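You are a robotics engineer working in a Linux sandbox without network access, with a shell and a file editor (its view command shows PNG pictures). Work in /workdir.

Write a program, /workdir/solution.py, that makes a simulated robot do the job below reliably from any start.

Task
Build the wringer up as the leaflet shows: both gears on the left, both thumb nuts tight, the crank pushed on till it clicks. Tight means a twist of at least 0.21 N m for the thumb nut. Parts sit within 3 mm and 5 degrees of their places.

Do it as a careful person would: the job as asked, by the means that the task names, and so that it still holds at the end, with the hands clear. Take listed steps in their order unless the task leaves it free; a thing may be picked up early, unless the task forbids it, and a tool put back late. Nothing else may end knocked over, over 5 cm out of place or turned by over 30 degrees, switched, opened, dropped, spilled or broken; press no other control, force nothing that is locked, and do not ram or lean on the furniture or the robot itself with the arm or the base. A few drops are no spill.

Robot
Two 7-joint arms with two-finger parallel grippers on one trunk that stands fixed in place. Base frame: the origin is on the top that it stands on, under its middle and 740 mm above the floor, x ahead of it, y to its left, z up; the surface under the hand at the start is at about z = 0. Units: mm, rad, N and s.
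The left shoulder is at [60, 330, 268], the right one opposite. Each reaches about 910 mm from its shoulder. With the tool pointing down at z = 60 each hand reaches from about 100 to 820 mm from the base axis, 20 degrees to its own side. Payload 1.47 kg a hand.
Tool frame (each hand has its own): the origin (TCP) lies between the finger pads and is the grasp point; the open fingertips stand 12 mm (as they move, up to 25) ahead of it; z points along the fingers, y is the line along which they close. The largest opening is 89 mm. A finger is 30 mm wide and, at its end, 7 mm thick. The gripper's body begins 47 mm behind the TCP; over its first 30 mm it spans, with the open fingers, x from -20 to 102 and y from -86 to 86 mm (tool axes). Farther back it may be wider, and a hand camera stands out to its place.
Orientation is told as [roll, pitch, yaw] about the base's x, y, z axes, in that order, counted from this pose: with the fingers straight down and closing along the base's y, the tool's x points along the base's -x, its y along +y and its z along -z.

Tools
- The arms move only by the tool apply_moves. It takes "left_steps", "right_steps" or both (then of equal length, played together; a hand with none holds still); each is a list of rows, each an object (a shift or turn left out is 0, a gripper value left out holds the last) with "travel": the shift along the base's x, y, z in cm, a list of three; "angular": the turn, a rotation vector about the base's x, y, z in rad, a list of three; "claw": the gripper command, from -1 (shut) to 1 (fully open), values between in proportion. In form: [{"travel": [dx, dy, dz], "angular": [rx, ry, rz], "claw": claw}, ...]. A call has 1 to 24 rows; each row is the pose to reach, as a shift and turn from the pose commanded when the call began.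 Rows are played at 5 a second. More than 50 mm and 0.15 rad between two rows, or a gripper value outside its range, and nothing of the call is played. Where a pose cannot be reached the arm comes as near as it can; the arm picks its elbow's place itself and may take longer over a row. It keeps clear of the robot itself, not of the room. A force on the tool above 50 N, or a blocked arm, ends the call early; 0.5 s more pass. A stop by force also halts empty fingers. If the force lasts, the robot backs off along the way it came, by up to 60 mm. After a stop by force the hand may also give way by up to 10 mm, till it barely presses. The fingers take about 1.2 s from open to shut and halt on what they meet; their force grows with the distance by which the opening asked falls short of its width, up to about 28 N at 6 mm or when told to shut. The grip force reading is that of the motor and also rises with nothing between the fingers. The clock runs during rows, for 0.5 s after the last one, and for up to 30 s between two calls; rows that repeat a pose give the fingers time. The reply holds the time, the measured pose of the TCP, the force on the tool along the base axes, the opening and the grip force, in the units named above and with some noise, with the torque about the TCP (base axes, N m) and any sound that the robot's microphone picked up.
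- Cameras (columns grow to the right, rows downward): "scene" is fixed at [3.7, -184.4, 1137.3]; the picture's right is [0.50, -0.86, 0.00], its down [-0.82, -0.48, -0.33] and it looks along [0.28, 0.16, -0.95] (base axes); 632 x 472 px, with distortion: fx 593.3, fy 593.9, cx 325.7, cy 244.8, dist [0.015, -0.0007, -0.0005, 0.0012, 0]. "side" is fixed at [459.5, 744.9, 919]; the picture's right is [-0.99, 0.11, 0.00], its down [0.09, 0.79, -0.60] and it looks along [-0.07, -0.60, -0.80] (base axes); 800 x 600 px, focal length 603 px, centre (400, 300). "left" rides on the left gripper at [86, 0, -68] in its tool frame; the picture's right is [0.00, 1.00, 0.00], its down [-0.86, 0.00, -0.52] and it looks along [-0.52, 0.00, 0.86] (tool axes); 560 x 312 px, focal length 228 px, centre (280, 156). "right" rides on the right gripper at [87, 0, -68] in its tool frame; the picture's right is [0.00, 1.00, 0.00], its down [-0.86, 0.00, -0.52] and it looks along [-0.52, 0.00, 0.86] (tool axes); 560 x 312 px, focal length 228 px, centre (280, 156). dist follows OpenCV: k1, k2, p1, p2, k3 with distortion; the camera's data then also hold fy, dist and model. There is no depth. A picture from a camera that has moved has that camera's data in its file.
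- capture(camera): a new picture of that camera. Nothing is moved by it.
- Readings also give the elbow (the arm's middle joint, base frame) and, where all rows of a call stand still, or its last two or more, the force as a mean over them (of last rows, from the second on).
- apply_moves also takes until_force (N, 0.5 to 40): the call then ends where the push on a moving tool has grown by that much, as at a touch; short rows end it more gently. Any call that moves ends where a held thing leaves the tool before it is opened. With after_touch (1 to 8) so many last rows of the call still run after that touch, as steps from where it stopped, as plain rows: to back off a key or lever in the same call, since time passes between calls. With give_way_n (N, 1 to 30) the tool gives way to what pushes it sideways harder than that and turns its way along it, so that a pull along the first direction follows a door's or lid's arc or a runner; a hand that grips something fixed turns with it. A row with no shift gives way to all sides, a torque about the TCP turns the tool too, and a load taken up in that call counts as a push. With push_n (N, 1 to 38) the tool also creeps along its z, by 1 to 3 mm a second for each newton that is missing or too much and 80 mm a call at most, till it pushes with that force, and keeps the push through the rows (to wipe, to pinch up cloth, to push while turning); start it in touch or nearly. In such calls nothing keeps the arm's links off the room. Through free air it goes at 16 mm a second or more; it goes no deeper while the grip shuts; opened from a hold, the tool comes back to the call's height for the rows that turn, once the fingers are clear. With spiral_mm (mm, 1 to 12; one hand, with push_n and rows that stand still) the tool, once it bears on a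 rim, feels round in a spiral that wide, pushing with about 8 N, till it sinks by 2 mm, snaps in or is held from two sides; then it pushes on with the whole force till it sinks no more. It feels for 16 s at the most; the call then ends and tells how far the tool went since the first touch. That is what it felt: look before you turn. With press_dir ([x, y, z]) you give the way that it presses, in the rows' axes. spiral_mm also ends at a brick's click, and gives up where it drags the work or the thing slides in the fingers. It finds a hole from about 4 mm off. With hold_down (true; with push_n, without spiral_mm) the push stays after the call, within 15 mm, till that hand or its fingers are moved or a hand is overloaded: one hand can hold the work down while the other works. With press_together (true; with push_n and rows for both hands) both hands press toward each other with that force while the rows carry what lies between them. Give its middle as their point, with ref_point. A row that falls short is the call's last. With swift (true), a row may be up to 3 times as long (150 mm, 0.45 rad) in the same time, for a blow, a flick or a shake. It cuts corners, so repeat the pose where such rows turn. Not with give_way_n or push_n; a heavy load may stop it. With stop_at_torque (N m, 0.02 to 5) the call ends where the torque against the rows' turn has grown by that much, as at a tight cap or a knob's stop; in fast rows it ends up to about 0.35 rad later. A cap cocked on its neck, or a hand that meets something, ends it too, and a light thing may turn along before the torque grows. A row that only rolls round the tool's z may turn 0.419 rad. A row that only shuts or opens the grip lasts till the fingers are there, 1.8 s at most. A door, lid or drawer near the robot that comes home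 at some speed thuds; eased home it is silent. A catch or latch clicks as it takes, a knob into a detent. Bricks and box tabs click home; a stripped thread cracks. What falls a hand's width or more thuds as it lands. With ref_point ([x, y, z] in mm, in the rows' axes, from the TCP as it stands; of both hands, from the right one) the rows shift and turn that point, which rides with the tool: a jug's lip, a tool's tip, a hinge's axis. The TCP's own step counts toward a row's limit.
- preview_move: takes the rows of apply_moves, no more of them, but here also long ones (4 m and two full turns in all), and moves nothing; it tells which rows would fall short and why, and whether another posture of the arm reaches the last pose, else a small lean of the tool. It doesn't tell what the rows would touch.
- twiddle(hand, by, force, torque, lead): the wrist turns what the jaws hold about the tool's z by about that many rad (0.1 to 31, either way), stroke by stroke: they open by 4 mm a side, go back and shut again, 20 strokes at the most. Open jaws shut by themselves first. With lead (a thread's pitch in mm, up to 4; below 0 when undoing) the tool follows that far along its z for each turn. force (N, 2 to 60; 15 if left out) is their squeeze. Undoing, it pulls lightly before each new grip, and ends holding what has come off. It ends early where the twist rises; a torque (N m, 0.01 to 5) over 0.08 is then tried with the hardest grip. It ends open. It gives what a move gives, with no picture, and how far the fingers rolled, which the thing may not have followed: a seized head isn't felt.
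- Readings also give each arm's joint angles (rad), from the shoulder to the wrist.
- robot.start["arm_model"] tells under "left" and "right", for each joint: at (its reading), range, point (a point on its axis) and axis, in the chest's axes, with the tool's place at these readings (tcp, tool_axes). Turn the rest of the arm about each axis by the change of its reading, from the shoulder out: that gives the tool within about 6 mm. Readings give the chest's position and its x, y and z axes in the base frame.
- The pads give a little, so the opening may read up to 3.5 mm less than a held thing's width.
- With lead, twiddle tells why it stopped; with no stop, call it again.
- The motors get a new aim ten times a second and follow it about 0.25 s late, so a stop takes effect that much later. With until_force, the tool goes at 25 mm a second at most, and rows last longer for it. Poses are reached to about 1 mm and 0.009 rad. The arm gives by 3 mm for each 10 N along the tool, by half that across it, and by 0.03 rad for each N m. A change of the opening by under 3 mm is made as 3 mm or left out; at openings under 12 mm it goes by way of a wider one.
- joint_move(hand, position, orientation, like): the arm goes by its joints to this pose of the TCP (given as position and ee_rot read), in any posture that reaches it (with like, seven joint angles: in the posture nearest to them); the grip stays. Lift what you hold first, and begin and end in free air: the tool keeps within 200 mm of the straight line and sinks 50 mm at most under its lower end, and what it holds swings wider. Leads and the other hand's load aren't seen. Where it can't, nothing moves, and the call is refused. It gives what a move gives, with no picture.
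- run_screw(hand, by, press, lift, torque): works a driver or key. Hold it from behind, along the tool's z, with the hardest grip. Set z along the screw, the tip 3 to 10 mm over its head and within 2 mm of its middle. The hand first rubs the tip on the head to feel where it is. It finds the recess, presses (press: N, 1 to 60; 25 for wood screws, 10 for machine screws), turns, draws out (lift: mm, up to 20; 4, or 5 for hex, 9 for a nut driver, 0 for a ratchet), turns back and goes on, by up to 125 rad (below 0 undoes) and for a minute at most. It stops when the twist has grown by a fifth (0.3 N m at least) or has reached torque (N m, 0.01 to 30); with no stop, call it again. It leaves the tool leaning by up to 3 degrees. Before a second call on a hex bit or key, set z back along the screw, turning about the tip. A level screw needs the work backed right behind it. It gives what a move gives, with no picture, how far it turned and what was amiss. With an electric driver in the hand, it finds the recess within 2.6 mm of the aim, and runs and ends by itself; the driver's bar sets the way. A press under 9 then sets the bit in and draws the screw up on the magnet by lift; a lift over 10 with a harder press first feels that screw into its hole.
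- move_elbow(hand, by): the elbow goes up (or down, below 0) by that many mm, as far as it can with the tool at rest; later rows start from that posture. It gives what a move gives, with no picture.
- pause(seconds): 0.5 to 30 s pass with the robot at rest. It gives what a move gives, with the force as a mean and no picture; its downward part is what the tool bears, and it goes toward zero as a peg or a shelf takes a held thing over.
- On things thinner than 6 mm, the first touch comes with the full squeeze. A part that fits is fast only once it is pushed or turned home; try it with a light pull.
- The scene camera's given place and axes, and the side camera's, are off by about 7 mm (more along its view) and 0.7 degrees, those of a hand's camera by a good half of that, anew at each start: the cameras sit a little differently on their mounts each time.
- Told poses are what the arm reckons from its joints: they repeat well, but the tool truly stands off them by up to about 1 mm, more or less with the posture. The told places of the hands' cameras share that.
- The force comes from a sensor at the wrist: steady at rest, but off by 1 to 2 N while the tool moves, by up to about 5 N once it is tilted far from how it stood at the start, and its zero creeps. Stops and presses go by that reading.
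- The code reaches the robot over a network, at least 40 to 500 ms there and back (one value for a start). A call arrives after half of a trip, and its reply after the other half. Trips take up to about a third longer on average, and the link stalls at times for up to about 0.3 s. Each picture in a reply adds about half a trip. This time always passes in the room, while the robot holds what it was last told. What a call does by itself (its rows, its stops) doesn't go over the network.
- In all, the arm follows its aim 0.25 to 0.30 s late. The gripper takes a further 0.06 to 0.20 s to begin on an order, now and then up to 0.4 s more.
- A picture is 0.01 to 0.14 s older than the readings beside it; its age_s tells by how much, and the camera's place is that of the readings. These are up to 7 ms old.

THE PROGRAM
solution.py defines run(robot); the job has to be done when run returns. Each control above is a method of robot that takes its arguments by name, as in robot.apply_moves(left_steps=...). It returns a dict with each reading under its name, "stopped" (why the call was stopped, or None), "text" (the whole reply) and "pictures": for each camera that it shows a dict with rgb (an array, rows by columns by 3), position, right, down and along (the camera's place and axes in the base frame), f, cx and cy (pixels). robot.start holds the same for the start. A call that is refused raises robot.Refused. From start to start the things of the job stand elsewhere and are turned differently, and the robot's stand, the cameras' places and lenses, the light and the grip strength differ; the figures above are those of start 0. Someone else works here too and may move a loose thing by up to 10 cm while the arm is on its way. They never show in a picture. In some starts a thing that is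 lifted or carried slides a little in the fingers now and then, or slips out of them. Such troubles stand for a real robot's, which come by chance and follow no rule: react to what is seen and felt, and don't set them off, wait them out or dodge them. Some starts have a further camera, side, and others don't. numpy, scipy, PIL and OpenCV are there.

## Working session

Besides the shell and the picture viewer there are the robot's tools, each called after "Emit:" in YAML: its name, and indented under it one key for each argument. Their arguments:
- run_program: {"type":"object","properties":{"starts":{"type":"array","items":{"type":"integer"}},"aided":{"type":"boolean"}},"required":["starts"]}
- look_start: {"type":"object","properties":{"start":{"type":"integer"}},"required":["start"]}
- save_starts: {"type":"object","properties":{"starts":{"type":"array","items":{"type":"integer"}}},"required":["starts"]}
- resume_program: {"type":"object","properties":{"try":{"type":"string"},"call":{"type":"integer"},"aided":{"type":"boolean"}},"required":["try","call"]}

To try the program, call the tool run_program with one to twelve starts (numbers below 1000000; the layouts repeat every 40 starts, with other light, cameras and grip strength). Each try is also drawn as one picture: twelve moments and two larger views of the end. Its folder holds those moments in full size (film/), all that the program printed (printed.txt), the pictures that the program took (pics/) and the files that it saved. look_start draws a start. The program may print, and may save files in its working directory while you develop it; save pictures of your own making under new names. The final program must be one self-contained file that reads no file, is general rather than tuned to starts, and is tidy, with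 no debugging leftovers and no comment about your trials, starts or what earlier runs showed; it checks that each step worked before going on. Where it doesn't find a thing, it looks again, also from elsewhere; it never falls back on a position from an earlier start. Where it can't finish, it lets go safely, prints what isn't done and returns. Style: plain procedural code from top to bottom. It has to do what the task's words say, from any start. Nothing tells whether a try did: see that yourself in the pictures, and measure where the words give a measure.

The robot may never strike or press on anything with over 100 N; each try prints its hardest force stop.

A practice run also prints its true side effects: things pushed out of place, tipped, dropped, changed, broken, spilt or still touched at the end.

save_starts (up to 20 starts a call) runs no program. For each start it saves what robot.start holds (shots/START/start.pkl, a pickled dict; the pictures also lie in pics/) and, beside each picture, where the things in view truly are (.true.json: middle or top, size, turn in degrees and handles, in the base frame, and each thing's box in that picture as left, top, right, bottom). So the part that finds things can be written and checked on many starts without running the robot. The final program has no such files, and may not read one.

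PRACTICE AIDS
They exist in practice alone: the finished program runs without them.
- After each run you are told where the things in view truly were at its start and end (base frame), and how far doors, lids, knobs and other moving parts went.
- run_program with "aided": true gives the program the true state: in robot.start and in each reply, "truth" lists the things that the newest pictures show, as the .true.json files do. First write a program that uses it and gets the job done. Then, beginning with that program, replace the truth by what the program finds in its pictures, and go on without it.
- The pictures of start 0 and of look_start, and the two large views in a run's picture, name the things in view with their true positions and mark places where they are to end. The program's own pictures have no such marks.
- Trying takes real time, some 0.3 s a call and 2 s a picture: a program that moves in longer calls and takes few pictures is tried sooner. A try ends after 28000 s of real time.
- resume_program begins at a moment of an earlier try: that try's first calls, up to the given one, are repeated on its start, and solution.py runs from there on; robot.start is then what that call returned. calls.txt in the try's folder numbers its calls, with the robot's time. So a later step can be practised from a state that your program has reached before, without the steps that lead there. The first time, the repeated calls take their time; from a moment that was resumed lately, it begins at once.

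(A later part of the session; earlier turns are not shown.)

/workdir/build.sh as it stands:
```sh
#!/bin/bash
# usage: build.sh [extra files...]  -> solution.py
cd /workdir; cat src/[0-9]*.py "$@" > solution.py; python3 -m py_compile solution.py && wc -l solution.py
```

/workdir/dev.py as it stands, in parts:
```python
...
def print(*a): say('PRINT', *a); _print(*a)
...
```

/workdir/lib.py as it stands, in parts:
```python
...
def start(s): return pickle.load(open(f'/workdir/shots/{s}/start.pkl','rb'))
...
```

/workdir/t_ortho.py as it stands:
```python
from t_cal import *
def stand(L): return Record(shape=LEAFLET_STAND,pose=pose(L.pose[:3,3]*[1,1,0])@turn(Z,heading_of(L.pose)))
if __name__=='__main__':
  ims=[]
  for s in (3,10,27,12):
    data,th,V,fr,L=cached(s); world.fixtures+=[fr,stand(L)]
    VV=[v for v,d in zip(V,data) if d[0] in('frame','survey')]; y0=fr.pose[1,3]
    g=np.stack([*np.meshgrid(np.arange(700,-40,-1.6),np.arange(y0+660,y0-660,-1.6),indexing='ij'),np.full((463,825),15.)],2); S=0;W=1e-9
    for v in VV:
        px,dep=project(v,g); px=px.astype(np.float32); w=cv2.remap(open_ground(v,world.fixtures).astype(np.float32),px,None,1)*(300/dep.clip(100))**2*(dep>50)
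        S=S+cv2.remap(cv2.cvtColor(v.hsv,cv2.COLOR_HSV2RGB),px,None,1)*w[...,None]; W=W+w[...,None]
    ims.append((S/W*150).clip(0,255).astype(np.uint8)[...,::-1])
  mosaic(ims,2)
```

```bash
cd /workdir && export OMP_NUM_THREADS=1 OPENBLAS_NUM_THREADS=1 && (nohup python3 t_plan.py $(seq 0 2 39) > p1.txt 2>&1 &) && (nohup python3 t_plan.py $(seq 1 2 39) > p2.txt 2>&1 &) ; cat > solution.py <<'EOF'
def run(robot):
    print(robot.start["text"])
EOF
```

```text
(no output)
```

Emit:
resume_program:
  try: "049_start260"
  call: 655

```text
start 260: the program ran to its end; ended at 1462 s after 0 calls; force stops 0; side effects: none; picture: runs/051_start260/film.png
truly, at the start (base frame, mm): drip pan middle [376.0, -234.0, 10.0], turned -91.0 degrees; bearing fork middle [257.0, -330.0, 25.0], turned 180.0 degrees; bearing fork middle [157.0, -62.0, 25.0], turned 31.0 degrees; driven roller middle [199.0, 411.0, 30.0], turned -180.0 degrees; top roller middle [273.0, 419.0, 30.0], turned -180.0 degrees; pressure block middle [457.0, 5.0, 11.0], turned -106.0 degrees; pressure block middle [85.0, -224.0, 11.0], turned -89.0 degrees; pressure spring middle [187.0, -12.0, 9.0], turned 99.0 degrees; pressure spring middle [83.0, -32.0, 9.0], turned 116.0 degrees; top bar middle [479.0, -229.0, 17.0], turned -93.0 degrees; feed board middle [347.0, 451.0, 16.0], turned -88.0 degrees; feed board middle [445.0, 463.0, 16.0], turned -85.0 degrees; thumb nut middle [114.0, -177.0, 7.0], turned -51.0 degrees; thumb nut middle [277.0, -162.0, 7.0], turned 87.0 degrees; crank handle middle [595.0, 414.0, 12.0], turned -36.0 degrees; leaflet middle [594.0, 128.0, 133.0], turned -91.0 degrees
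truly, at the end (base frame, mm): drip pan middle [290.0, 101.0, 20.0], turned -90.0 degrees; bearing fork middle [290.0, 210.0, 101.0], turned 90.0 degrees; driven roller middle [290.0, 95.0, 88.0], turned 0.0 degrees; top roller middle [291.0, 104.0, 124.0], turned 0.0 degrees; pressure block middle [290.0, 210.0, 141.0], turned -90.0 degrees; pressure block middle [290.0, -10.0, 141.0], turned -90.0 degrees; pressure spring middle [288.0, 211.0, 150.0], turned -140.0 degrees; pressure spring middle [318.0, -148.0, 9.0], turned 40.0 degrees; top bar middle [479.0, -229.0, 17.0], turned -93.0 degrees; feed board middle [347.0, 451.0, 16.0], turned -88.0 degrees; feed board middle [445.0, 463.0, 16.0], turned -85.0 degrees; thumb nut middle [114.0, -177.0, 7.0], turned -51.0 degrees; thumb nut middle [276.0, -162.0, 7.0], turned 87.0 degrees; crank handle middle [595.0, 414.0, 12.0], turned -36.0 degrees; leaflet middle [594.0, 128.0, 133.0], turned -91.0 degrees
time: 1461.8
left_position: [201.5, -61.5, 120.6]
left_ee_rot: [0.012, 1.077, -0.585]
left_ft_force: [0.5, 0.3, -0.3]
left_moment: [0.01, 0.06, 0.09]
left_gripper_width: 27.2
left_grasp_force: 0.1
left_joint angles: [0.478, 0.927, 0.74, 1.445, 0.021, 1.876, -2.456]
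left_elbow: [272.0, 180.0, 413.0]
right_position: [385.1, -573.7, 384.0]
right_ee_rot: [0.089, -0.325, 1.847]
right_ft_force: [0.2, 0.2, -0.2]
right_moment: [0.0, 0.05, -0.01]
right_gripper_width: 22.7
right_grasp_force: 0.0
right_joint angles: [1.309, -0.152, -1.906, 1.497, -0.002, 1.901, 0.702]
right_elbow: [92.0, -402.0, 555.0]
left joints allow a turn about the tool's z of: [1.396, -6.283]
chest position: [0.2, 0.0, 267.9]
chest axes: [[1.0, 0.0, 0.0], [0.0, 1.0, 0.0], [0.0, 0.0, 1.0]]
```

```bash
cd /workdir && cp sol_049.py solution.py; pgrep -f t_plan.py; python3 - <<'EOF'
import re
def load(*fs):
    d={}
    for f in fs:
        for l in open(f):
            m=re.match(r'(\d+) \[.*?\] (.*) (\d+)$', l.strip())
            if m: d[int(m[1])]=(re.sub(r':\d+s|\(g-?\d+\)| g-?\d+','',m[2]).split(), int(m[3]))
    return d
a,b=load('plan_old.txt'),load('p1.txt','p2.txt')
print(len(a),len(b),sum(a[k][1] for k in b if k in a),sum(b[k][1] for k in b if k in a))
for k in sorted(b):
    if k in a:
        df=[(i,x,y) for i,(x,y) in enumerate(zip(a[k][0],b[k][0])) if x!=y]
        if df: print(k,df)
EOF
```

```text
6595
6597
37 7 178 336
3 [(6, 'l3.0', 'l3.7')]
6 [(6, 'l2.0', 'l1.1')]
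```

```bash
cd /workdir && for i in $(seq 1 56); do pgrep -f t_plan.py >/dev/null || break; sleep 10; done; cat > t_cmp.py <<'EOF'
import re
def load(*fs):
    d={}
    for f in fs:
        for l in open(f):
            m=re.match(r'(\d+) \[.*?\] (.*) (\d+)$', l.strip())
            if m: d[int(m[1])]=(re.sub(r':\d+s|\(g-?\d+\)| g-?\d+','',m[2]).split(), int(m[3]))
    return d
a,b=load('plan_old.txt'),load('p1.txt','p2.txt')
print(len(a),len(b),sum(a[k][1] for k in b if k in a),sum(b[k][1] for k in b if k in a))
for k in sorted(b):
    if k in a:
        df=[(i,x,y) for i,(x,y) in enumerate(zip(a[k][0],b[k][0])) if x!=y]
        if df: print(k,df)
EOF
python3 t_cmp.py
```

```text
37 29 782 1420
3 [(6, 'l3.0', 'l3.7')]
6 [(6, 'l2.0', 'l1.1')]
10 [(8, 'Rr[2.7]52/52>l0.5', 'Rr[3.4]62/62>l0.5'), (14, 'Rl[0.1]0/0>Rl[2.2]42/48>r4.8', 'Rl[0.1]0/0>Rl[3.7]20/70>r8.6')]
11 [(6, 'l2.8', 'l2.3')]
12 [(11, 'Rl[1.0]20/20>l0.4', 'Rl[0.7]12/12>l0.4')]
13 [(10, 'l5.5', 'l2.5'), (11, 'Rl[0.8]20/20>l0.4', 'Rl[1.4]20/20>l0.4')]
16 [(6, 'Rr[2.6]50/50>l0.6', 'Rr[3.4]35/35>l0.6')]
20 [(8, 'l5.5', 'Rl[5.1]27/27>r0.5')]
21 [(6, 'Rr[2.6]50/50>l0.6', 'Rr[2.7]65/65>l0.8'), (14, 'Rl[0.8]20/20>Rl[2.2]42/48>r4.8', 'Rl[0.8]20/20>Rl[3.7]20/70>r8.6')]
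22 [(11, 'l0.8', 'l0.9'), (14, 'Rl[0.8]20/20>Rr[0.8]20/70>r9.4', 'Rl[0.8]20/20>Rr[0.8]20/70>r6.2')]
23 [(6, 'Rr[2.5]50/50>r4.8', 'Rl[1.6]20/20>r4.8')]
27 [(8, 'Rl[7.8]27/27>l0.5', 'Rl[10.9]27/27>l0.5')]
30 [(6, 'Rl[1.2]27/27>r0.7', 'Rr[2.8]27/27>r0.5')]
```

```bash
cd /workdir && for i in $(seq 1 50); do pgrep -f t_plan.py >/dev/null || break; sleep 10; done; python3 t_cmp.py | tail -8; grep -h -E "FAIL|NOOFFER|Error" p1.txt p2.txt | cut -c1-60; cat p1.txt p2.txt | wc -l; ./build.sh && cp solution.py sol_052.py && diff sol_049.py solution.py; awk 'length>120' solution.py; python3 t_unused.py
```

```text
20 [(8, 'l5.5', 'Rl[5.1]27/27>r0.5')]
21 [(6, 'Rr[2.6]50/50>l0.6', 'Rr[2.7]65/65>l0.8'), (14, 'Rl[0.8]20/20>Rl[2.2]42/48>r4.8', 'Rl[0.8]20/20>Rl[3.7]20/70>r8.6')]
22 [(11, 'l0.8', 'l0.9'), (14, 'Rl[0.8]20/20>Rr[0.8]20/70>r9.4', 'Rl[0.8]20/20>Rr[0.8]20/70>r6.2')]
23 [(6, 'Rr[2.5]50/50>r4.8', 'Rl[1.6]20/20>r4.8')]
27 [(8, 'Rl[7.8]27/27>l0.5', 'Rl[10.9]27/27>l0.5')]
30 [(6, 'Rl[1.2]27/27>r0.7', 'Rr[2.8]27/27>r0.5')]
34 [(6, 'l1.0', 'l0.8'), (11, 'Rr[2.7]52/52>l0.3', 'Rr[4.2]62/62>l0.3')]
38 [(8, 'Rr[2.6]50/50>r4.1', 'Rr[2.7]50/50>r4.1')]
27 [290. 100.] l0.8 r0.8 l0.7 l4.3 l1.1 l2.2(g16) Rl[0.9 g15
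37
2368 solution.py
1595a1596,1601
> def swept(path):
>     """Poses along a path, so close together that no thin thing lies unnoticed between two of them."""
>     return [stop for start, end in itertools.pairwise(path)
>             for stop in np.linspace(start, end, int(apart(start, end) / 10) + 1, endpoint=False)]
> 
> 
1608c1614,1615
<             path = next((path for path in paths if hand_fits(path, rows, things, gap)), None)
---
>             path = next((path for path in paths if hand_fits(path, rows, things, gap)
>                          and hand_fits(swept(path), rows, things, min(gap, 1.5))), None)
unused def run
attrs never read []
```

Emit:
run_program:
  starts: [271,272,273,274,275,276,277,278,279,280,281,282]

```text
start 271: the program ran to its end; ended at 1821 s after 839 calls; force stops 0; side effects: none; picture: runs/052_start271/film.png
truly, at the start (base frame, mm): drip pan middle [383.0, -309.0, 10.0], turned 77.0 degrees; bearing fork middle [162.0, 59.0, 25.0], turned 33.0 degrees; bearing fork middle [182.0, -193.0, 25.0], turned -37.0 degrees; driven roller middle [249.0, 361.0, 30.0], turned -180.0 degrees; top roller middle [323.0, 369.0, 30.0], turned -180.0 degrees; pressure block middle [298.0, -121.0, 11.0], turned 4.0 degrees; pressure block middle [403.0, -109.0, 11.0], turned 22.0 degrees; pressure spring middle [460.0, -54.0, 9.0], turned 55.0 degrees; pressure spring middle [227.0, 25.0, 9.0], turned 15.0 degrees; top bar middle [530.0, -285.0, 17.0], turned -90.0 degrees; feed board middle [390.0, 369.0, 16.0], turned -93.0 degrees; feed board middle [477.0, 374.0, 16.0], turned -95.0 degrees; thumb nut middle [297.0, -177.0, 7.0], turned 16.0 degrees; thumb nut middle [288.0, -325.0, 7.0], turned 163.0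 degrees; crank handle middle [579.0, 400.0, 12.0], turned 6.0 degrees; leaflet middle [647.0, 101.0, 133.0], turned -91.0 degrees
truly, at the end (base frame, mm): drip pan middle [341.0, 51.0, 20.0], turned 90.0 degrees; bearing fork middle [340.0, -60.0, 101.0], turned -90.0 degrees; driven roller middle [340.0, 46.0, 88.0], turned -180.0 degrees; top roller middle [340.0, 54.0, 124.0], turned 0.0 degrees; pressure block middle [339.0, 160.0, 141.0], turned 90.0 degrees; pressure block middle [340.0, -60.0, 141.0], turned 90.0 degrees; pressure spring middle [338.0, 160.0, 151.0], turned 84.0 degrees; pressure spring middle [339.0, -60.0, 151.0], turned -46.0 degrees; top bar middle [341.0, 51.0, 166.0], turned -90.0 degrees; feed board middle [282.0, 50.0, 92.0], turned -90.0 degrees; feed board middle [398.0, 49.0, 92.0], turned -90.0 degrees; thumb nut middle [360.0, 160.0, 178.0], turned 40.0 degrees; thumb nut middle [360.0, -60.0, 178.0], turned 105.0 degrees; crank handle middle [341.0, -111.0, 54.0], turned 179.0 degrees; milk hopper middle [445.0, 745.0, 34.0], turned -90.0 degrees; float chamber middle [275.0, 725.0, 18.0], turned -90.0 degrees
drip pan: the drip pan does not lie as it was seen

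start 272: the program ran to its end; ended at 2193 s after 853 calls; force stops 0; side effects: none; picture: runs/052_start272/film.png
truly, at the start (base frame, mm): drip pan middle [395.0, -564.0, 10.0], turned 92.0 degrees; bearing fork middle [210.0, -238.0, 25.0], turned 117.0 degrees; bearing fork middle [205.0, -487.0, 25.0], turned -175.0 degrees; driven roller middle [249.0, 61.0, 30.0], turned -180.0 degrees; top roller middle [323.0, 69.0, 30.0], turned -180.0 degrees; pressure block middle [337.0, -423.0, 11.0], turned -24.0 degrees; pressure block middle [92.0, -653.0, 11.0], turned -112.0 degrees; pressure spring middle [586.0, -566.0, 9.0], turned 95.0 degrees; pressure spring middle [252.0, -395.0, 9.0], turned -53.0 degrees; top bar middle [530.0, -585.0, 17.0], turned -90.0 degrees; feed board middle [408.0, 75.0, 16.0], turned -90.0 degrees; feed board middle [482.0, 75.0, 16.0], turned -90.0 degrees; thumb nut middle [270.0, -523.0, 7.0], turned 156.0 degrees; thumb nut middle [308.0, -709.0, 7.0], turned 54.0 degrees; crank handle middle [577.0, 74.0, 12.0], turned -31.0 degrees
truly, at the end (base frame, mm): drip pan middle [341.0, -251.0, 20.0], turned 90.0 degrees; bearing fork middle [340.0, -140.0, 101.0], turned 90.0 degrees; bearing fork middle [341.0, -360.0, 101.0], turned -90.0 degrees; driven roller middle [341.0, -255.0, 88.0], turned 0.0 degrees; top roller middle [340.0, -247.0, 124.0], turned 179.0 degrees; pressure block middle [340.0, -360.0, 141.0], turned 90.0 degrees; pressure block middle [340.0, -140.0, 141.0], turned -90.0 degrees; pressure spring middle [339.0, -141.0, 151.0], turned 95.0 degrees; pressure spring middle [339.0, -360.0, 151.0], turned 8.0 degrees; top bar middle [341.0, -249.0, 166.0], turned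 -90.0 degrees; feed board middle [282.0, -250.0, 92.0], turned -90.0 degrees; feed board middle [398.0, -250.0, 92.0], turned -90.0 degrees; thumb nut middle [360.0, -360.0, 177.0], turned 168.0 degrees; thumb nut middle [360.0, -140.0, 178.0], turned 136.0 degrees; crank handle middle [342.0, -412.0, 54.0], turned 1.0 degrees; cream spout middle [448.0, 622.0, 24.0], turned -20.0 degrees

start 273: the program ran to its end; ended at 1976 s after 924 calls; force stops 0; side effects: none; picture: runs/052_start273/film.png
truly, at the start (base frame, mm): drip pan middle [350.0, -412.0, 10.0], turned 175.0 degrees; bearing fork middle [219.0, 16.0, 25.0], turned 117.0 degrees; bearing fork middle [144.0, -97.0, 25.0], turned 11.0 degrees; driven roller middle [249.0, 261.0, 30.0], turned -180.0 degrees; top roller middle [323.0, 269.0, 30.0], turned -180.0 degrees; pressure block middle [224.0, -256.0, 11.0], turned -160.0 degrees; pressure block middle [324.0, -301.0, 11.0], turned -141.0 degrees; pressure spring middle [462.0, -99.0, 9.0], turned 43.0 degrees; pressure spring middle [340.0, -225.0, 9.0], turned -10.0 degrees; top bar middle [530.0, -395.0, 17.0], turned -92.0 degrees; feed board middle [394.0, 316.0, 16.0], turned -92.0 degrees; feed board middle [504.0, 285.0, 16.0], turned -86.0 degrees; thumb nut middle [200.0, -324.0, 7.0], turned -32.0 degrees; thumb nut middle [119.0, -419.0, 7.0], turned -179.0 degrees; crank handle middle [618.0, 270.0, 12.0], turned -22.0 degrees
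truly, at the end (base frame, mm): drip pan middle [340.0, -50.0, 20.0], turned -90.0 degrees; bearing fork middle [340.0, -161.0, 101.0], turned 90.0 degrees; driven roller middle [340.0, -55.0, 88.0], turned -180.0 degrees; top roller middle [340.0, -46.0, 124.0], turned 180.0 degrees; pressure block middle [340.0, 59.0, 141.0], turned -90.0 degrees; pressure block middle [340.0, -161.0, 141.0], turned -90.0 degrees; pressure spring middle [338.0, 59.0, 150.0], turned 43.0 degrees; top bar middle [341.0, -50.0, 166.0], turned -90.0 degrees; feed board middle [398.0, -51.0, 92.0], turned -90.0 degrees; feed board middle [282.0, -50.0, 92.0], turned -90.0 degrees; thumb nut middle [360.0, 60.0, 178.0], turned 52.0 degrees; thumb nut middle [360.0, -160.0, 178.0], turned 170.0 degrees; crank handle middle [341.0, -212.0, 54.0], turned 0.0 degrees; milk hopper middle [445.0, 645.0, 34.0], turned -90.0 degrees; float chamber middle [275.0, 625.0, 18.0], turned -90.0 degrees; skim spout middle [280.0, 795.0, 22.0], turned -90.0 degrees

start 274: the program ran to its end; ended at 2070 s after 922 calls; force stops 0; side effects: none; picture: runs/052_start274/film.png
truly, at the start (base frame, mm): drip pan middle [434.0, -217.0, 10.0], turned 93.0 degrees; bearing fork middle [499.0, 19.0, 25.0], turned -132.0 degrees; bearing fork middle [248.0, -292.0, 25.0], turned 117.0 degrees; driven roller middle [249.0, 361.0, 30.0], turned -180.0 degrees; top roller middle [323.0, 369.0, 30.0], turned -180.0 degrees; pressure block middle [332.0, -208.0, 11.0], turned -15.0 degrees; pressure block middle [170.0, -187.0, 11.0], turned 156.0 degrees; pressure spring middle [241.0, -114.0, 9.0], turned -122.0 degrees; pressure spring middle [593.0, -207.0, 9.0], turned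 -121.0 degrees; top bar middle [530.0, -285.0, 17.0], turned -90.0 degrees; feed board middle [402.0, 378.0, 16.0], turned -91.0 degrees; feed board middle [479.0, 383.0, 16.0], turned -88.0 degrees; thumb nut middle [79.0, -215.0, 7.0], turned -36.0 degrees; thumb nut middle [122.0, -399.0, 7.0], turned -15.0 degrees; crank handle middle [600.0, 405.0, 12.0], turned -17.0 degrees; leaflet middle [640.0, 92.0, 133.0], turned -90.0 degrees
truly, at the end (base frame, mm): drip pan middle [341.0, 51.0, 20.0], turned 90.0 degrees; bearing fork middle [339.0, 160.0, 101.0], turned -90.0 degrees; bearing fork middle [340.0, -60.0, 101.0], turned 90.0 degrees; driven roller middle [340.0, 45.0, 88.0], turned -180.0 degrees; top roller middle [340.0, 53.0, 124.0], turned 0.0 degrees; pressure block middle [340.0, -60.0, 141.0], turned 90.0 degrees; pressure block middle [339.0, 160.0, 141.0], turned -90.0 degrees; pressure spring middle [339.0, 159.0, 151.0], turned -65.0 degrees; pressure spring middle [339.0, -60.0, 151.0], turned -55.0 degrees; top bar middle [340.0, 51.0, 166.0], turned -90.0 degrees; feed board middle [397.0, 50.0, 92.0], turned -90.0 degrees; feed board middle [282.0, 50.0, 92.0], turned -90.0 degrees; thumb nut middle [360.0, 160.0, 178.0], turned 64.0 degrees; thumb nut middle [360.0, -60.0, 178.0], turned 0.0 degrees; crank handle middle [341.0, -112.0, 54.0], turned 1.0 degrees; milk hopper middle [445.0, 745.0, 34.0], turned -90.0 degrees
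right spring: the pressure spring left the right hand

start 275: the program ran to its end; ended at 2090 s after 964 calls; force stops 0; side effects: none; picture: runs/052_start275/film.png
truly, at the start (base frame, mm): drip pan middle [372.0, -192.0, 10.0], turned -93.0 degrees; bearing fork middle [118.0, 176.0, 25.0], turned -8.0 degrees; bearing fork middle [91.0, -196.0, 25.0], turned 148.0 degrees; driven roller middle [199.0, 411.0, 30.0], turned -180.0 degrees; top roller middle [273.0, 419.0, 30.0], turned -180.0 degrees; pressure block middle [401.0, -35.0, 11.0], turned -90.0 degrees; pressure block middle [420.0, -321.0, 11.0], turned 175.0 degrees; pressure spring middle [393.0, 56.0, 9.0], turned -120.0 degrees; pressure spring middle [168.0, 62.0, 9.0], turned 102.0 degrees; top bar middle [480.0, -235.0, 17.0], turned -90.0 degrees; feed board middle [350.0, 421.0, 16.0], turned -89.0 degrees; feed board middle [440.0, 397.0, 16.0], turned -97.0 degrees; thumb nut middle [224.0, -127.0, 7.0], turned 130.0 degrees; thumb nut middle [255.0, -375.0, 7.0], turned -171.0 degrees; crank handle middle [587.0, 411.0, 12.0], turned 16.0 degrees; leaflet middle [599.0, 117.0, 133.0], turned -90.0 degrees
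truly, at the end (base frame, mm): drip pan middle [290.0, 100.0, 20.0], turned -90.0 degrees; bearing fork middle [290.0, 209.0, 101.0], turned -90.0 degrees; bearing fork middle [290.0, -11.0, 101.0], turned 90.0 degrees; driven roller middle [291.0, 96.0, 88.0], turned 0.0 degrees; top roller middle [291.0, 104.0, 124.0], turned 0.0 degrees; pressure block middle [289.0, 209.0, 141.0], turned -90.0 degrees; pressure block middle [290.0, -11.0, 141.0], turned -90.0 degrees; pressure spring middle [289.0, 209.0, 151.0], turned -111.0 degrees; pressure spring middle [290.0, -11.0, 151.0], turned 67.0 degrees; top bar middle [291.0, 100.0, 166.0], turned -90.0 degrees; feed board middle [347.0, 100.0, 92.0], turned -90.0 degrees; feed board middle [232.0, 100.0, 92.0], turned -90.0 degrees; thumb nut middle [310.0, 210.0, 178.0], turned 155.0 degrees; thumb nut middle [310.0, -10.0, 178.0], turned 124.0 degrees; crank handle middle [292.0, -61.0, 54.0], turned 0.0 degrees; milk hopper middle [395.0, 795.0, 34.0], turned -90.0 degrees
left bearing fork: the bearing fork left the right hand
top bar: the top bar left the right hand
crank: no clear way for the right arm
crank: no clear way for the right arm

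start 276: the program ran to its end; ended at 2313 s after 963 calls; force stops 0; side effects: none; picture: runs/052_start276/film.png
truly, at the start (base frame, mm): drip pan middle [309.0, -152.0, 10.0], turned 97.0 degrees; bearing fork middle [45.0, -153.0, 25.0], turned -115.0 degrees; bearing fork middle [165.0, -277.0, 25.0], turned -144.0 degrees; driven roller middle [249.0, 411.0, 30.0], turned -180.0 degrees; top roller middle [323.0, 419.0, 30.0], turned -180.0 degrees; pressure block middle [189.0, 43.0, 11.0], turned -171.0 degrees; pressure block middle [74.0, -212.0, 11.0], turned -172.0 degrees; pressure spring middle [205.0, 106.0, 9.0], turned 32.0 degrees; pressure spring middle [125.0, -89.0, 9.0], turned 121.0 degrees; top bar middle [530.0, -235.0, 17.0], turned -90.0 degrees; feed board middle [386.0, 453.0, 16.0], turned -87.0 degrees; feed board middle [482.0, 425.0, 16.0], turned -90.0 degrees; thumb nut middle [165.0, -221.0, 7.0], turned -54.0 degrees; thumb nut middle [441.0, -231.0, 7.0], turned -100.0 degrees; crank handle middle [648.0, 434.0, 12.0], turned -25.0 degrees; leaflet middle [621.0, 119.0, 133.0], turned -90.0 degrees
truly, at the end (base frame, mm): drip pan middle [340.0, 100.0, 20.0], turned 90.0 degrees; bearing fork middle [340.0, 210.0, 101.0], turned -90.0 degrees; bearing fork middle [340.0, -10.0, 101.0], turned -90.0 degrees; driven roller middle [341.0, 96.0, 88.0], turned 0.0 degrees; top roller middle [341.0, 104.0, 124.0], turned 0.0 degrees; pressure block middle [339.0, 210.0, 141.0], turned 90.0 degrees; pressure block middle [340.0, -10.0, 141.0], turned -90.0 degrees; pressure spring middle [339.0, -10.0, 150.0], turned -23.0 degrees; pressure spring middle [339.0, 210.0, 150.0], turned -151.0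 degrees; top bar middle [340.0, 101.0, 166.0], turned -90.0 degrees; feed board middle [398.0, 99.0, 92.0], turned -90.0 degrees; feed board middle [282.0, 100.0, 92.0], turned -90.0 degrees; thumb nut middle [360.0, -10.0, 178.0], turned -35.0 degrees; thumb nut middle [360.0, 210.0, 178.0], turned -46.0 degrees; crank handle middle [341.0, -61.0, 54.0], turned 2.0 degrees; milk hopper middle [445.0, 795.0, 34.0], turned -90.0 degrees
drip pan: the drip pan left the left hand
drip pan: the drip pan left the right hand

start 277: the program ran to its end; ended at 2061 s after 961 calls; force stops 0; side effects: none; picture: runs/052_start277/film.png
truly, at the start (base frame, mm): drip pan middle [427.0, -317.0, 10.0], turned -87.0 degrees; bearing fork middle [271.0, -114.0, 25.0], turned -169.0 degrees; bearing fork middle [253.0, -394.0, 25.0], turned 180.0 degrees; driven roller middle [249.0, 361.0, 30.0], turned -180.0 degrees; top roller middle [323.0, 369.0, 30.0], turned -180.0 degrees; pressure block middle [142.0, -50.0, 11.0], turned 38.0 degrees; pressure block middle [499.0, -63.0, 11.0], turned 86.0 degrees; pressure spring middle [170.0, 81.0, 9.0], turned -6.0 degrees; pressure spring middle [144.0, -197.0, 9.0], turned 126.0 degrees; top bar middle [530.0, -285.0, 17.0], turned -90.0 degrees; feed board middle [403.0, 382.0, 16.0], turned -91.0 degrees; feed board middle [482.0, 375.0, 16.0], turned -90.0 degrees; thumb nut middle [227.0, -192.0, 7.0], turned 4.0 degrees; thumb nut middle [305.0, -309.0, 7.0], turned -118.0 degrees; crank handle middle [649.0, 367.0, 12.0], turned -13.0 degrees; leaflet middle [632.0, 83.0, 133.0], turned -89.0 degrees
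truly, at the end (base frame, mm): drip pan middle [340.0, 51.0, 20.0], turned -90.0 degrees; bearing fork middle [340.0, 160.0, 101.0], turned -90.0 degrees; bearing fork middle [341.0, -60.0, 101.0], turned -90.0 degrees; driven roller middle [341.0, 46.0, 88.0], turned -180.0 degrees; top roller middle [341.0, 54.0, 124.0], turned -180.0 degrees; pressure block middle [339.0, 160.0, 141.0], turned 90.0 degrees; pressure block middle [340.0, -60.0, 141.0], turned -90.0 degrees; pressure spring middle [339.0, -60.0, 150.0], turned -67.0 degrees; pressure spring middle [339.0, 160.0, 150.0], turned -146.0 degrees; top bar middle [341.0, 51.0, 166.0], turned -90.0 degrees; feed board middle [398.0, 51.0, 92.0], turned -90.0 degrees; feed board middle [283.0, 50.0, 92.0], turned -90.0 degrees; thumb nut middle [360.0, 160.0, 178.0], turned 31.0 degrees; thumb nut middle [360.0, -60.0, 178.0], turned -131.0 degrees; crank handle middle [341.0, -111.0, 54.0], turned 178.0 degrees; milk hopper middle [445.0, 745.0, 34.0], turned -90.0 degrees

start 278: the program ran to its end; ended at 2081 s after 922 calls; force stops 0; side effects: none; picture: runs/052_start278/film.png
truly, at the start (base frame, mm): drip pan middle [425.0, -630.0, 10.0], turned -95.0 degrees; bearing fork middle [212.0, -629.0, 25.0], turned -161.0 degrees; bearing fork middle [63.0, -678.0, 25.0], turned 145.0 degrees; driven roller middle [249.0, -39.0, 30.0], turned -180.0 degrees; top roller middle [323.0, -31.0, 30.0], turned -180.0 degrees; pressure block middle [434.0, -777.0, 11.0], turned 145.0 degrees; pressure block middle [133.0, -718.0, 11.0], turned 128.0 degrees; pressure spring middle [324.0, -527.0, 9.0], turned -48.0 degrees; pressure spring middle [129.0, -413.0, 9.0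], turned 20.0 degrees; top bar middle [530.0, -685.0, 17.0], turned -90.0 degrees; feed board middle [390.0, -32.0, 16.0], turned -85.0 degrees; feed board middle [482.0, -25.0, 16.0], turned -90.0 degrees; thumb nut middle [249.0, -559.0, 7.0], turned 97.0 degrees; thumb nut middle [205.0, -797.0, 7.0], turned 20.0 degrees; crank handle middle [584.0, 19.0, 12.0], turned -9.0 degrees
truly, at the end (base frame, mm): drip pan middle [341.0, -350.0, 20.0], turned -90.0 degrees; bearing fork middle [340.0, -240.0, 101.0], turned -90.0 degrees; bearing fork middle [340.0, -460.0, 101.0], turned -90.0 degrees; driven roller middle [341.0, -354.0, 88.0], turned 180.0 degrees; top roller middle [341.0, -346.0, 124.0], turned 180.0 degrees; pressure block middle [340.0, -240.0, 141.0], turned -90.0 degrees; pressure block middle [340.0, -460.0, 141.0], turned -90.0 degrees; pressure spring middle [339.0, -241.0, 150.0], turned 14.0 degrees; pressure spring middle [339.0, -461.0, 150.0], turned -134.0 degrees; top bar middle [341.0, -349.0, 166.0], turned -90.0 degrees; feed board middle [399.0, -350.0, 92.0], turned -90.0 degrees; feed board middle [282.0, -350.0, 92.0], turned -90.0 degrees; thumb nut middle [360.0, -460.0, 178.0], turned 116.0 degrees; thumb nut middle [360.0, -240.0, 178.0], turned 86.0 degrees; crank handle middle [341.0, -511.0, 54.0], turned 0.0 degrees; cream spout middle [448.0, 522.0, 24.0], turned -20.0 degrees
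drip pan: the drip pan left the right hand
drip pan: the drip pan touched before its entry
right spring: the pressure spring left the right hand
crank: the crank left the right hand

start 279: the program ran to its end; ended at 2451 s after 939 calls; force stops 0; side effects: none; picture: runs/052_start279/film.png
truly, at the start (base frame, mm): drip pan middle [412.0, -187.0, 10.0], turned 93.0 degrees; bearing fork middle [140.0, 56.0, 25.0], turned 124.0 degrees; bearing fork middle [236.0, 62.0, 25.0], turned 1.0 degrees; driven roller middle [249.0, 361.0, 30.0], turned -180.0 degrees; top roller middle [323.0, 369.0, 30.0], turned -180.0 degrees; pressure block middle [200.0, -110.0, 11.0], turned -40.0 degrees; pressure block middle [274.0, -168.0, 11.0], turned -142.0 degrees; pressure spring middle [670.0, -235.0, 9.0], turned -99.0 degrees; pressure spring middle [106.0, -121.0, 9.0], turned -159.0 degrees; top bar middle [534.0, -294.0, 17.0], turned -89.0 degrees; feed board middle [407.0, 340.0, 16.0], turned -83.0 degrees; feed board middle [496.0, 337.0, 16.0], turned -96.0 degrees; thumb nut middle [142.0, -270.0, 7.0], turned 134.0 degrees; thumb nut middle [197.0, -291.0, 7.0], turned 33.0 degrees; crank handle middle [626.0, 358.0, 12.0], turned 23.0 degrees; leaflet middle [647.0, 63.0, 133.0], turned -90.0 degrees
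truly, at the end (base frame, mm): drip pan middle [339.0, 51.0, 20.0], turned 90.0 degrees; bearing fork middle [340.0, 161.0, 101.0], turned 90.0 degrees; bearing fork middle [341.0, -60.0, 101.0], turned -90.0 degrees; driven roller middle [341.0, 46.0, 88.0], turned -180.0 degrees; top roller middle [341.0, 54.0, 124.0], turned 0.0 degrees; pressure block middle [340.0, -59.0, 141.0], turned -90.0 degrees; pressure block middle [339.0, 161.0, 141.0], turned -90.0 degrees; pressure spring middle [338.0, 161.0, 150.0], turned -104.0 degrees; pressure spring middle [340.0, -60.0, 150.0], turned -100.0 degrees; top bar middle [340.0, 51.0, 166.0], turned -90.0 degrees; feed board middle [282.0, 49.0, 92.0], turned -90.0 degrees; feed board middle [398.0, 50.0, 92.0], turned -90.0 degrees; thumb nut middle [360.0, 160.0, 178.0], turned 160.0 degrees; thumb nut middle [360.0, -60.0, 178.0], turned 22.0 degrees; crank handle middle [341.0, -111.0, 54.0], turned 1.0 degrees; milk hopper middle [445.0, 745.0, 34.0], turned -90.0 degrees
right pressure block: the pressure block left the left hand
left thumb nut: the thumb nut left the left hand

start 280: the program ran to its end; ended at 1935 s after 887 calls; force stops 0; side effects: none; picture: runs/052_start280/film.png
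truly, at the start (base frame, mm): drip pan middle [414.0, -258.0, 10.0], turned -69.0 degrees; bearing fork middle [448.0, -40.0, 25.0], turned 86.0 degrees; bearing fork middle [186.0, -142.0, 25.0], turned -163.0 degrees; driven roller middle [249.0, 361.0, 30.0], turned -180.0 degrees; top roller middle [323.0, 369.0, 30.0], turned -180.0 degrees; pressure block middle [132.0, -26.0, 11.0], turned -48.0 degrees; pressure block middle [412.0, -394.0, 11.0], turned 91.0 degrees; pressure spring middle [221.0, -44.0, 9.0], turned 98.0 degrees; pressure spring middle [269.0, -296.0, 9.0], turned 94.0 degrees; top bar middle [530.0, -285.0, 17.0], turned -90.0 degrees; feed board middle [416.0, 381.0, 16.0], turned -91.0 degrees; feed board middle [482.0, 375.0, 16.0], turned -90.0 degrees; thumb nut middle [130.0, -206.0, 7.0], turned -62.0 degrees; thumb nut middle [171.0, -294.0, 7.0], turned 136.0 degrees; crank handle middle [589.0, 391.0, 12.0], turned -10.0 degrees; leaflet middle [646.0, 88.0, 133.0], turned -90.0 degrees
truly, at the end (base frame, mm): drip pan middle [341.0, 49.0, 20.0], turned -90.0 degrees; bearing fork middle [340.0, -61.0, 101.0], turned 90.0 degrees; bearing fork middle [340.0, 159.0, 101.0], turned -90.0 degrees; driven roller middle [341.0, 45.0, 88.0], turned -180.0 degrees; top roller middle [341.0, 53.0, 124.0], turned 0.0 degrees; pressure block middle [339.0, -61.0, 141.0], turned -90.0 degrees; pressure block middle [339.0, 159.0, 141.0], turned 90.0 degrees; pressure spring middle [339.0, -60.0, 150.0], turned 158.0 degrees; top bar middle [340.0, 51.0, 166.0], turned -90.0 degrees; feed board middle [398.0, 50.0, 92.0], turned -90.0 degrees; feed board middle [282.0, 49.0, 92.0], turned -90.0 degrees; thumb nut middle [360.0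, 160.0, 178.0], turned -34.0 degrees; thumb nut middle [360.0, -60.0, 178.0], turned 96.0 degrees; crank handle middle [341.0, -112.0, 54.0], turned 179.0 degrees; milk hopper middle [445.0, 745.0, 34.0], turned -90.0 degrees; float chamber middle [275.0, 725.0, 18.0], turned -90.0 degrees

start 281: the program ran to its end; ended at 2340 s after 988 calls; force stops 0; side effects: none; picture: runs/052_start281/film.png
truly, at the start (base frame, mm): drip pan middle [435.0, -283.0, 10.0], turned -95.0 degrees; bearing fork middle [221.0, -76.0, 25.0], turned -14.0 degrees; bearing fork middle [280.0, -399.0, 25.0], turned 26.0 degrees; driven roller middle [249.0, 361.0, 30.0], turned -180.0 degrees; top roller middle [323.0, 369.0, 30.0], turned -180.0 degrees; pressure block middle [205.0, 71.0, 11.0], turned 72.0 degrees; pressure block middle [67.0, -142.0, 11.0], turned -105.0 degrees; pressure spring middle [436.0, -51.0, 9.0], turned -40.0 degrees; pressure spring middle [447.0, 95.0, 9.0], turned -45.0 degrees; top bar middle [530.0, -285.0, 17.0], turned -90.0 degrees; feed board middle [396.0, 373.0, 16.0], turned -95.0 degrees; feed board middle [479.0, 383.0, 16.0], turned -90.0 degrees; thumb nut middle [209.0, -162.0, 7.0], turned -147.0 degrees; thumb nut middle [253.0, -232.0, 7.0], turned -114.0 degrees; crank handle middle [624.0, 365.0, 12.0], turned -9.0 degrees; leaflet middle [631.0, 70.0, 133.0], turned -91.0 degrees
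truly, at the end (base frame, mm): drip pan middle [340.0, 51.0, 20.0], turned -90.0 degrees; bearing fork middle [340.0, 160.0, 101.0], turned 90.0 degrees; bearing fork middle [340.0, -60.0, 101.0], turned 90.0 degrees; driven roller middle [340.0, 45.0, 88.0], turned -180.0 degrees; top roller middle [340.0, 54.0, 124.0], turned 0.0 degrees; pressure block middle [339.0, 160.0, 141.0], turned 90.0 degrees; pressure block middle [340.0, -60.0, 141.0], turned -90.0 degrees; pressure spring middle [338.0, 160.0, 151.0], turned -11.0 degrees; pressure spring middle [339.0, -61.0, 151.0], turned 111.0 degrees; top bar middle [339.0, 51.0, 166.0], turned -90.0 degrees; feed board middle [282.0, 49.0, 92.0], turned -90.0 degrees; feed board middle [397.0, 50.0, 92.0], turned -90.0 degrees; thumb nut middle [360.0, 160.0, 178.0], turned -121.0 degrees; thumb nut middle [360.0, -60.0, 178.0], turned -125.0 degrees; crank handle middle [341.0, -111.0, 54.0], turned 1.0 degrees; milk hopper middle [445.0, 745.0, 34.0], turned -90.0 degrees
left spring: the pressure spring left the left hand
near feed board: the feed board does not lie as it was seen
crank: the crank left the left hand
crank: the crank left the right hand

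start 282: the program ran to its end; ended at 2203 s after 861 calls; force stops 0; side effects: none; picture: runs/052_start282/film.png
truly, at the start (base frame, mm): drip pan middle [409.0, -206.0, 10.0], turned -105.0 degrees; bearing fork middle [286.0, -222.0, 25.0], turned 20.0 degrees; bearing fork middle [152.0, -87.0, 25.0], turned 163.0 degrees; driven roller middle [249.0, 361.0, 30.0], turned -180.0 degrees; top roller middle [323.0, 369.0, 30.0], turned -180.0 degrees; pressure block middle [264.0, -319.0, 11.0], turned -180.0 degrees; pressure block middle [397.0, -414.0, 11.0], turned 176.0 degrees; pressure spring middle [204.0, -100.0, 9.0], turned 23.0 degrees; pressure spring middle [153.0, -214.0, 9.0], turned 11.0 degrees; top bar middle [529.0, -283.0, 17.0], turned -93.0 degrees; feed board middle [413.0, 371.0, 16.0], turned -91.0 degrees; feed board middle [492.0, 379.0, 16.0], turned -92.0 degrees; thumb nut middle [400.0, -344.0, 7.0], turned 37.0 degrees; thumb nut middle [281.0, -388.0, 7.0], turned 70.0 degrees; crank handle middle [647.0, 361.0, 12.0], turned -4.0 degrees; leaflet middle [636.0, 80.0, 133.0], turned -88.0 degrees
truly, at the end (base frame, mm): drip pan middle [341.0, 51.0, 20.0], turned -90.0 degrees; bearing fork middle [340.0, 159.0, 101.0], turned 90.0 degrees; bearing fork middle [340.0, -61.0, 101.0], turned -90.0 degrees; driven roller middle [340.0, 45.0, 88.0], turned -180.0 degrees; top roller middle [340.0, 54.0, 124.0], turned -180.0 degrees; pressure block middle [340.0, 159.0, 141.0], turned -90.0 degrees; pressure block middle [340.0, -61.0, 141.0], turned -90.0 degrees; pressure spring middle [338.0, -61.0, 150.0], turned 54.0 degrees; pressure spring middle [338.0, 159.0, 150.0], turned 102.0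 degrees; top bar middle [341.0, 51.0, 166.0], turned -90.0 degrees; feed board middle [283.0, 50.0, 92.0], turned -90.0 degrees; feed board middle [398.0, 50.0, 92.0], turned -90.0 degrees; thumb nut middle [360.0, 160.0, 178.0], turned 91.0 degrees; thumb nut middle [360.0, -60.0, 177.0], turned 88.0 degrees; crank handle middle [342.0, -112.0, 54.0], turned 1.0 degrees
left pressure block: the pressure block does not lie as it was seen
```

```bash
cd /workdir && cmp solution.py sol_052.py && cmp solution.py runs/052_start282/solution.py && echo "tested file in place"; grep -l -E "torque|Giving up" runs/052_start*/printed.txt; cat runs/052_start*/printed.txt | grep -c " left the "; grep -l " left the " runs/052_start*/printed.txt | wc -l; python3 t_spring.py 052_start271:340:160 052_start273:340:60 052_start273:340:-160 052_start280:340:160; python3 - <<'EOF'
import cv2, numpy as np, glob
ims=[]
for s in range(271,283):
    im=cv2.imread(sorted(glob.glob(f'runs/052_start{s}/film/*.png'))[-1]); im=cv2.resize(im,(420,314)); cv2.putText(im,str(s),(4,18),0,0.6,(0,255,255),2); ims.append(im)
cv2.imwrite('v/b.png', np.vstack([np.hstack(ims[i:i+4]) for i in range(0,12,4)]))
EOF
grep -n -E "open\(|pickle|truth|start [0-9]+|TODO|debug" solution.py; grep -n "print(" solution.py
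```

```text
tested file in place
13
6
2271:        print(f"The {step.name} did not take its torque.")
2333:            print(f"{step.name}: {trouble}")
2366:        print(f"Giving up: {trouble}. Not done: {', '.join(step.name for step in steps)}.")
```

View /workdir/v/a.png

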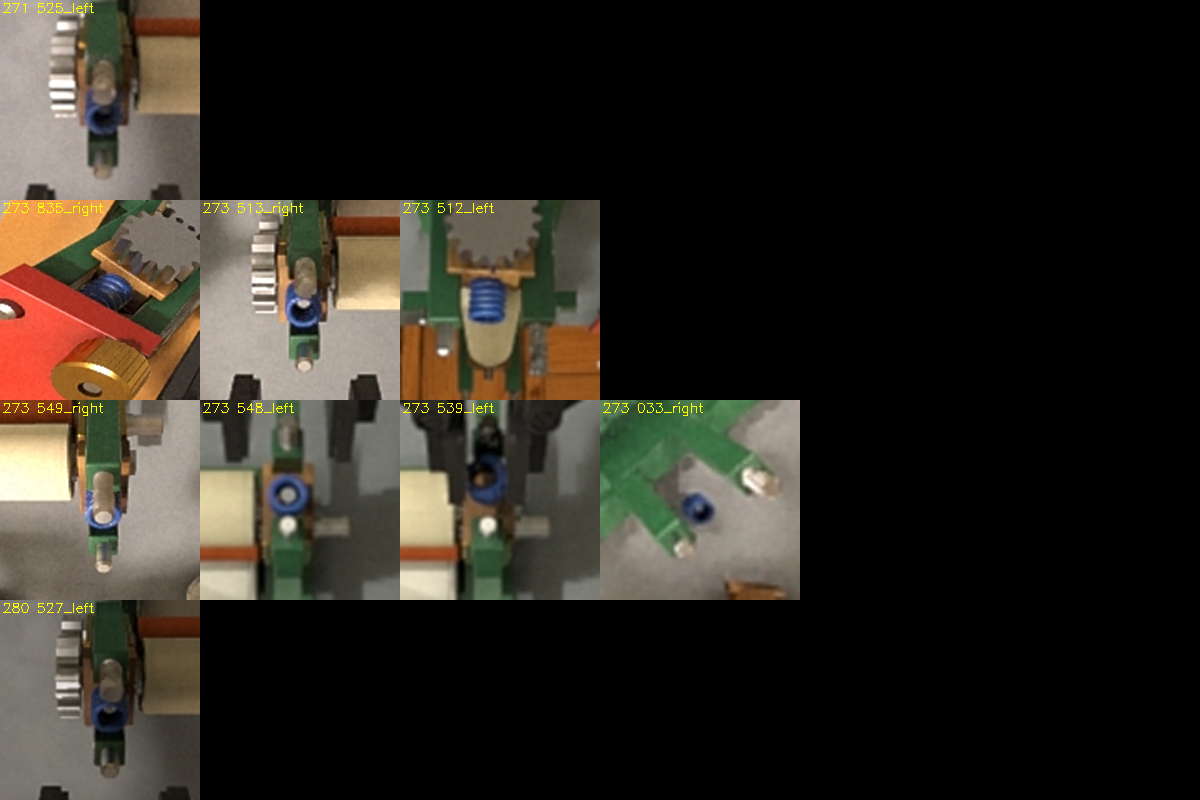

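View /workdir/v/b.png

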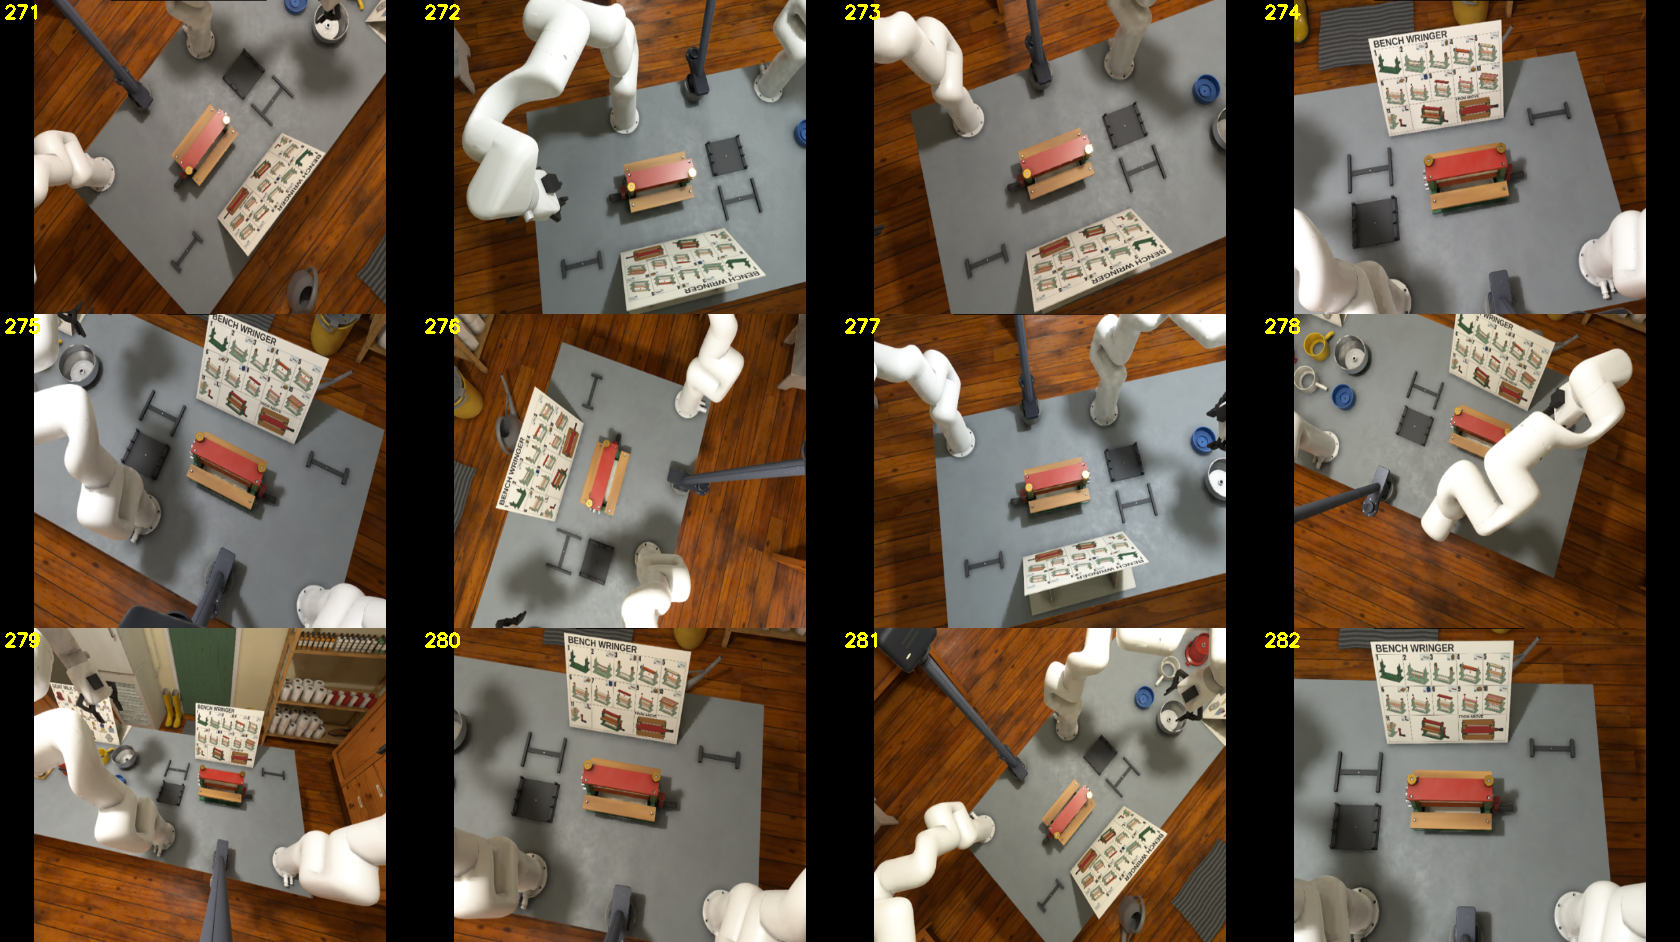

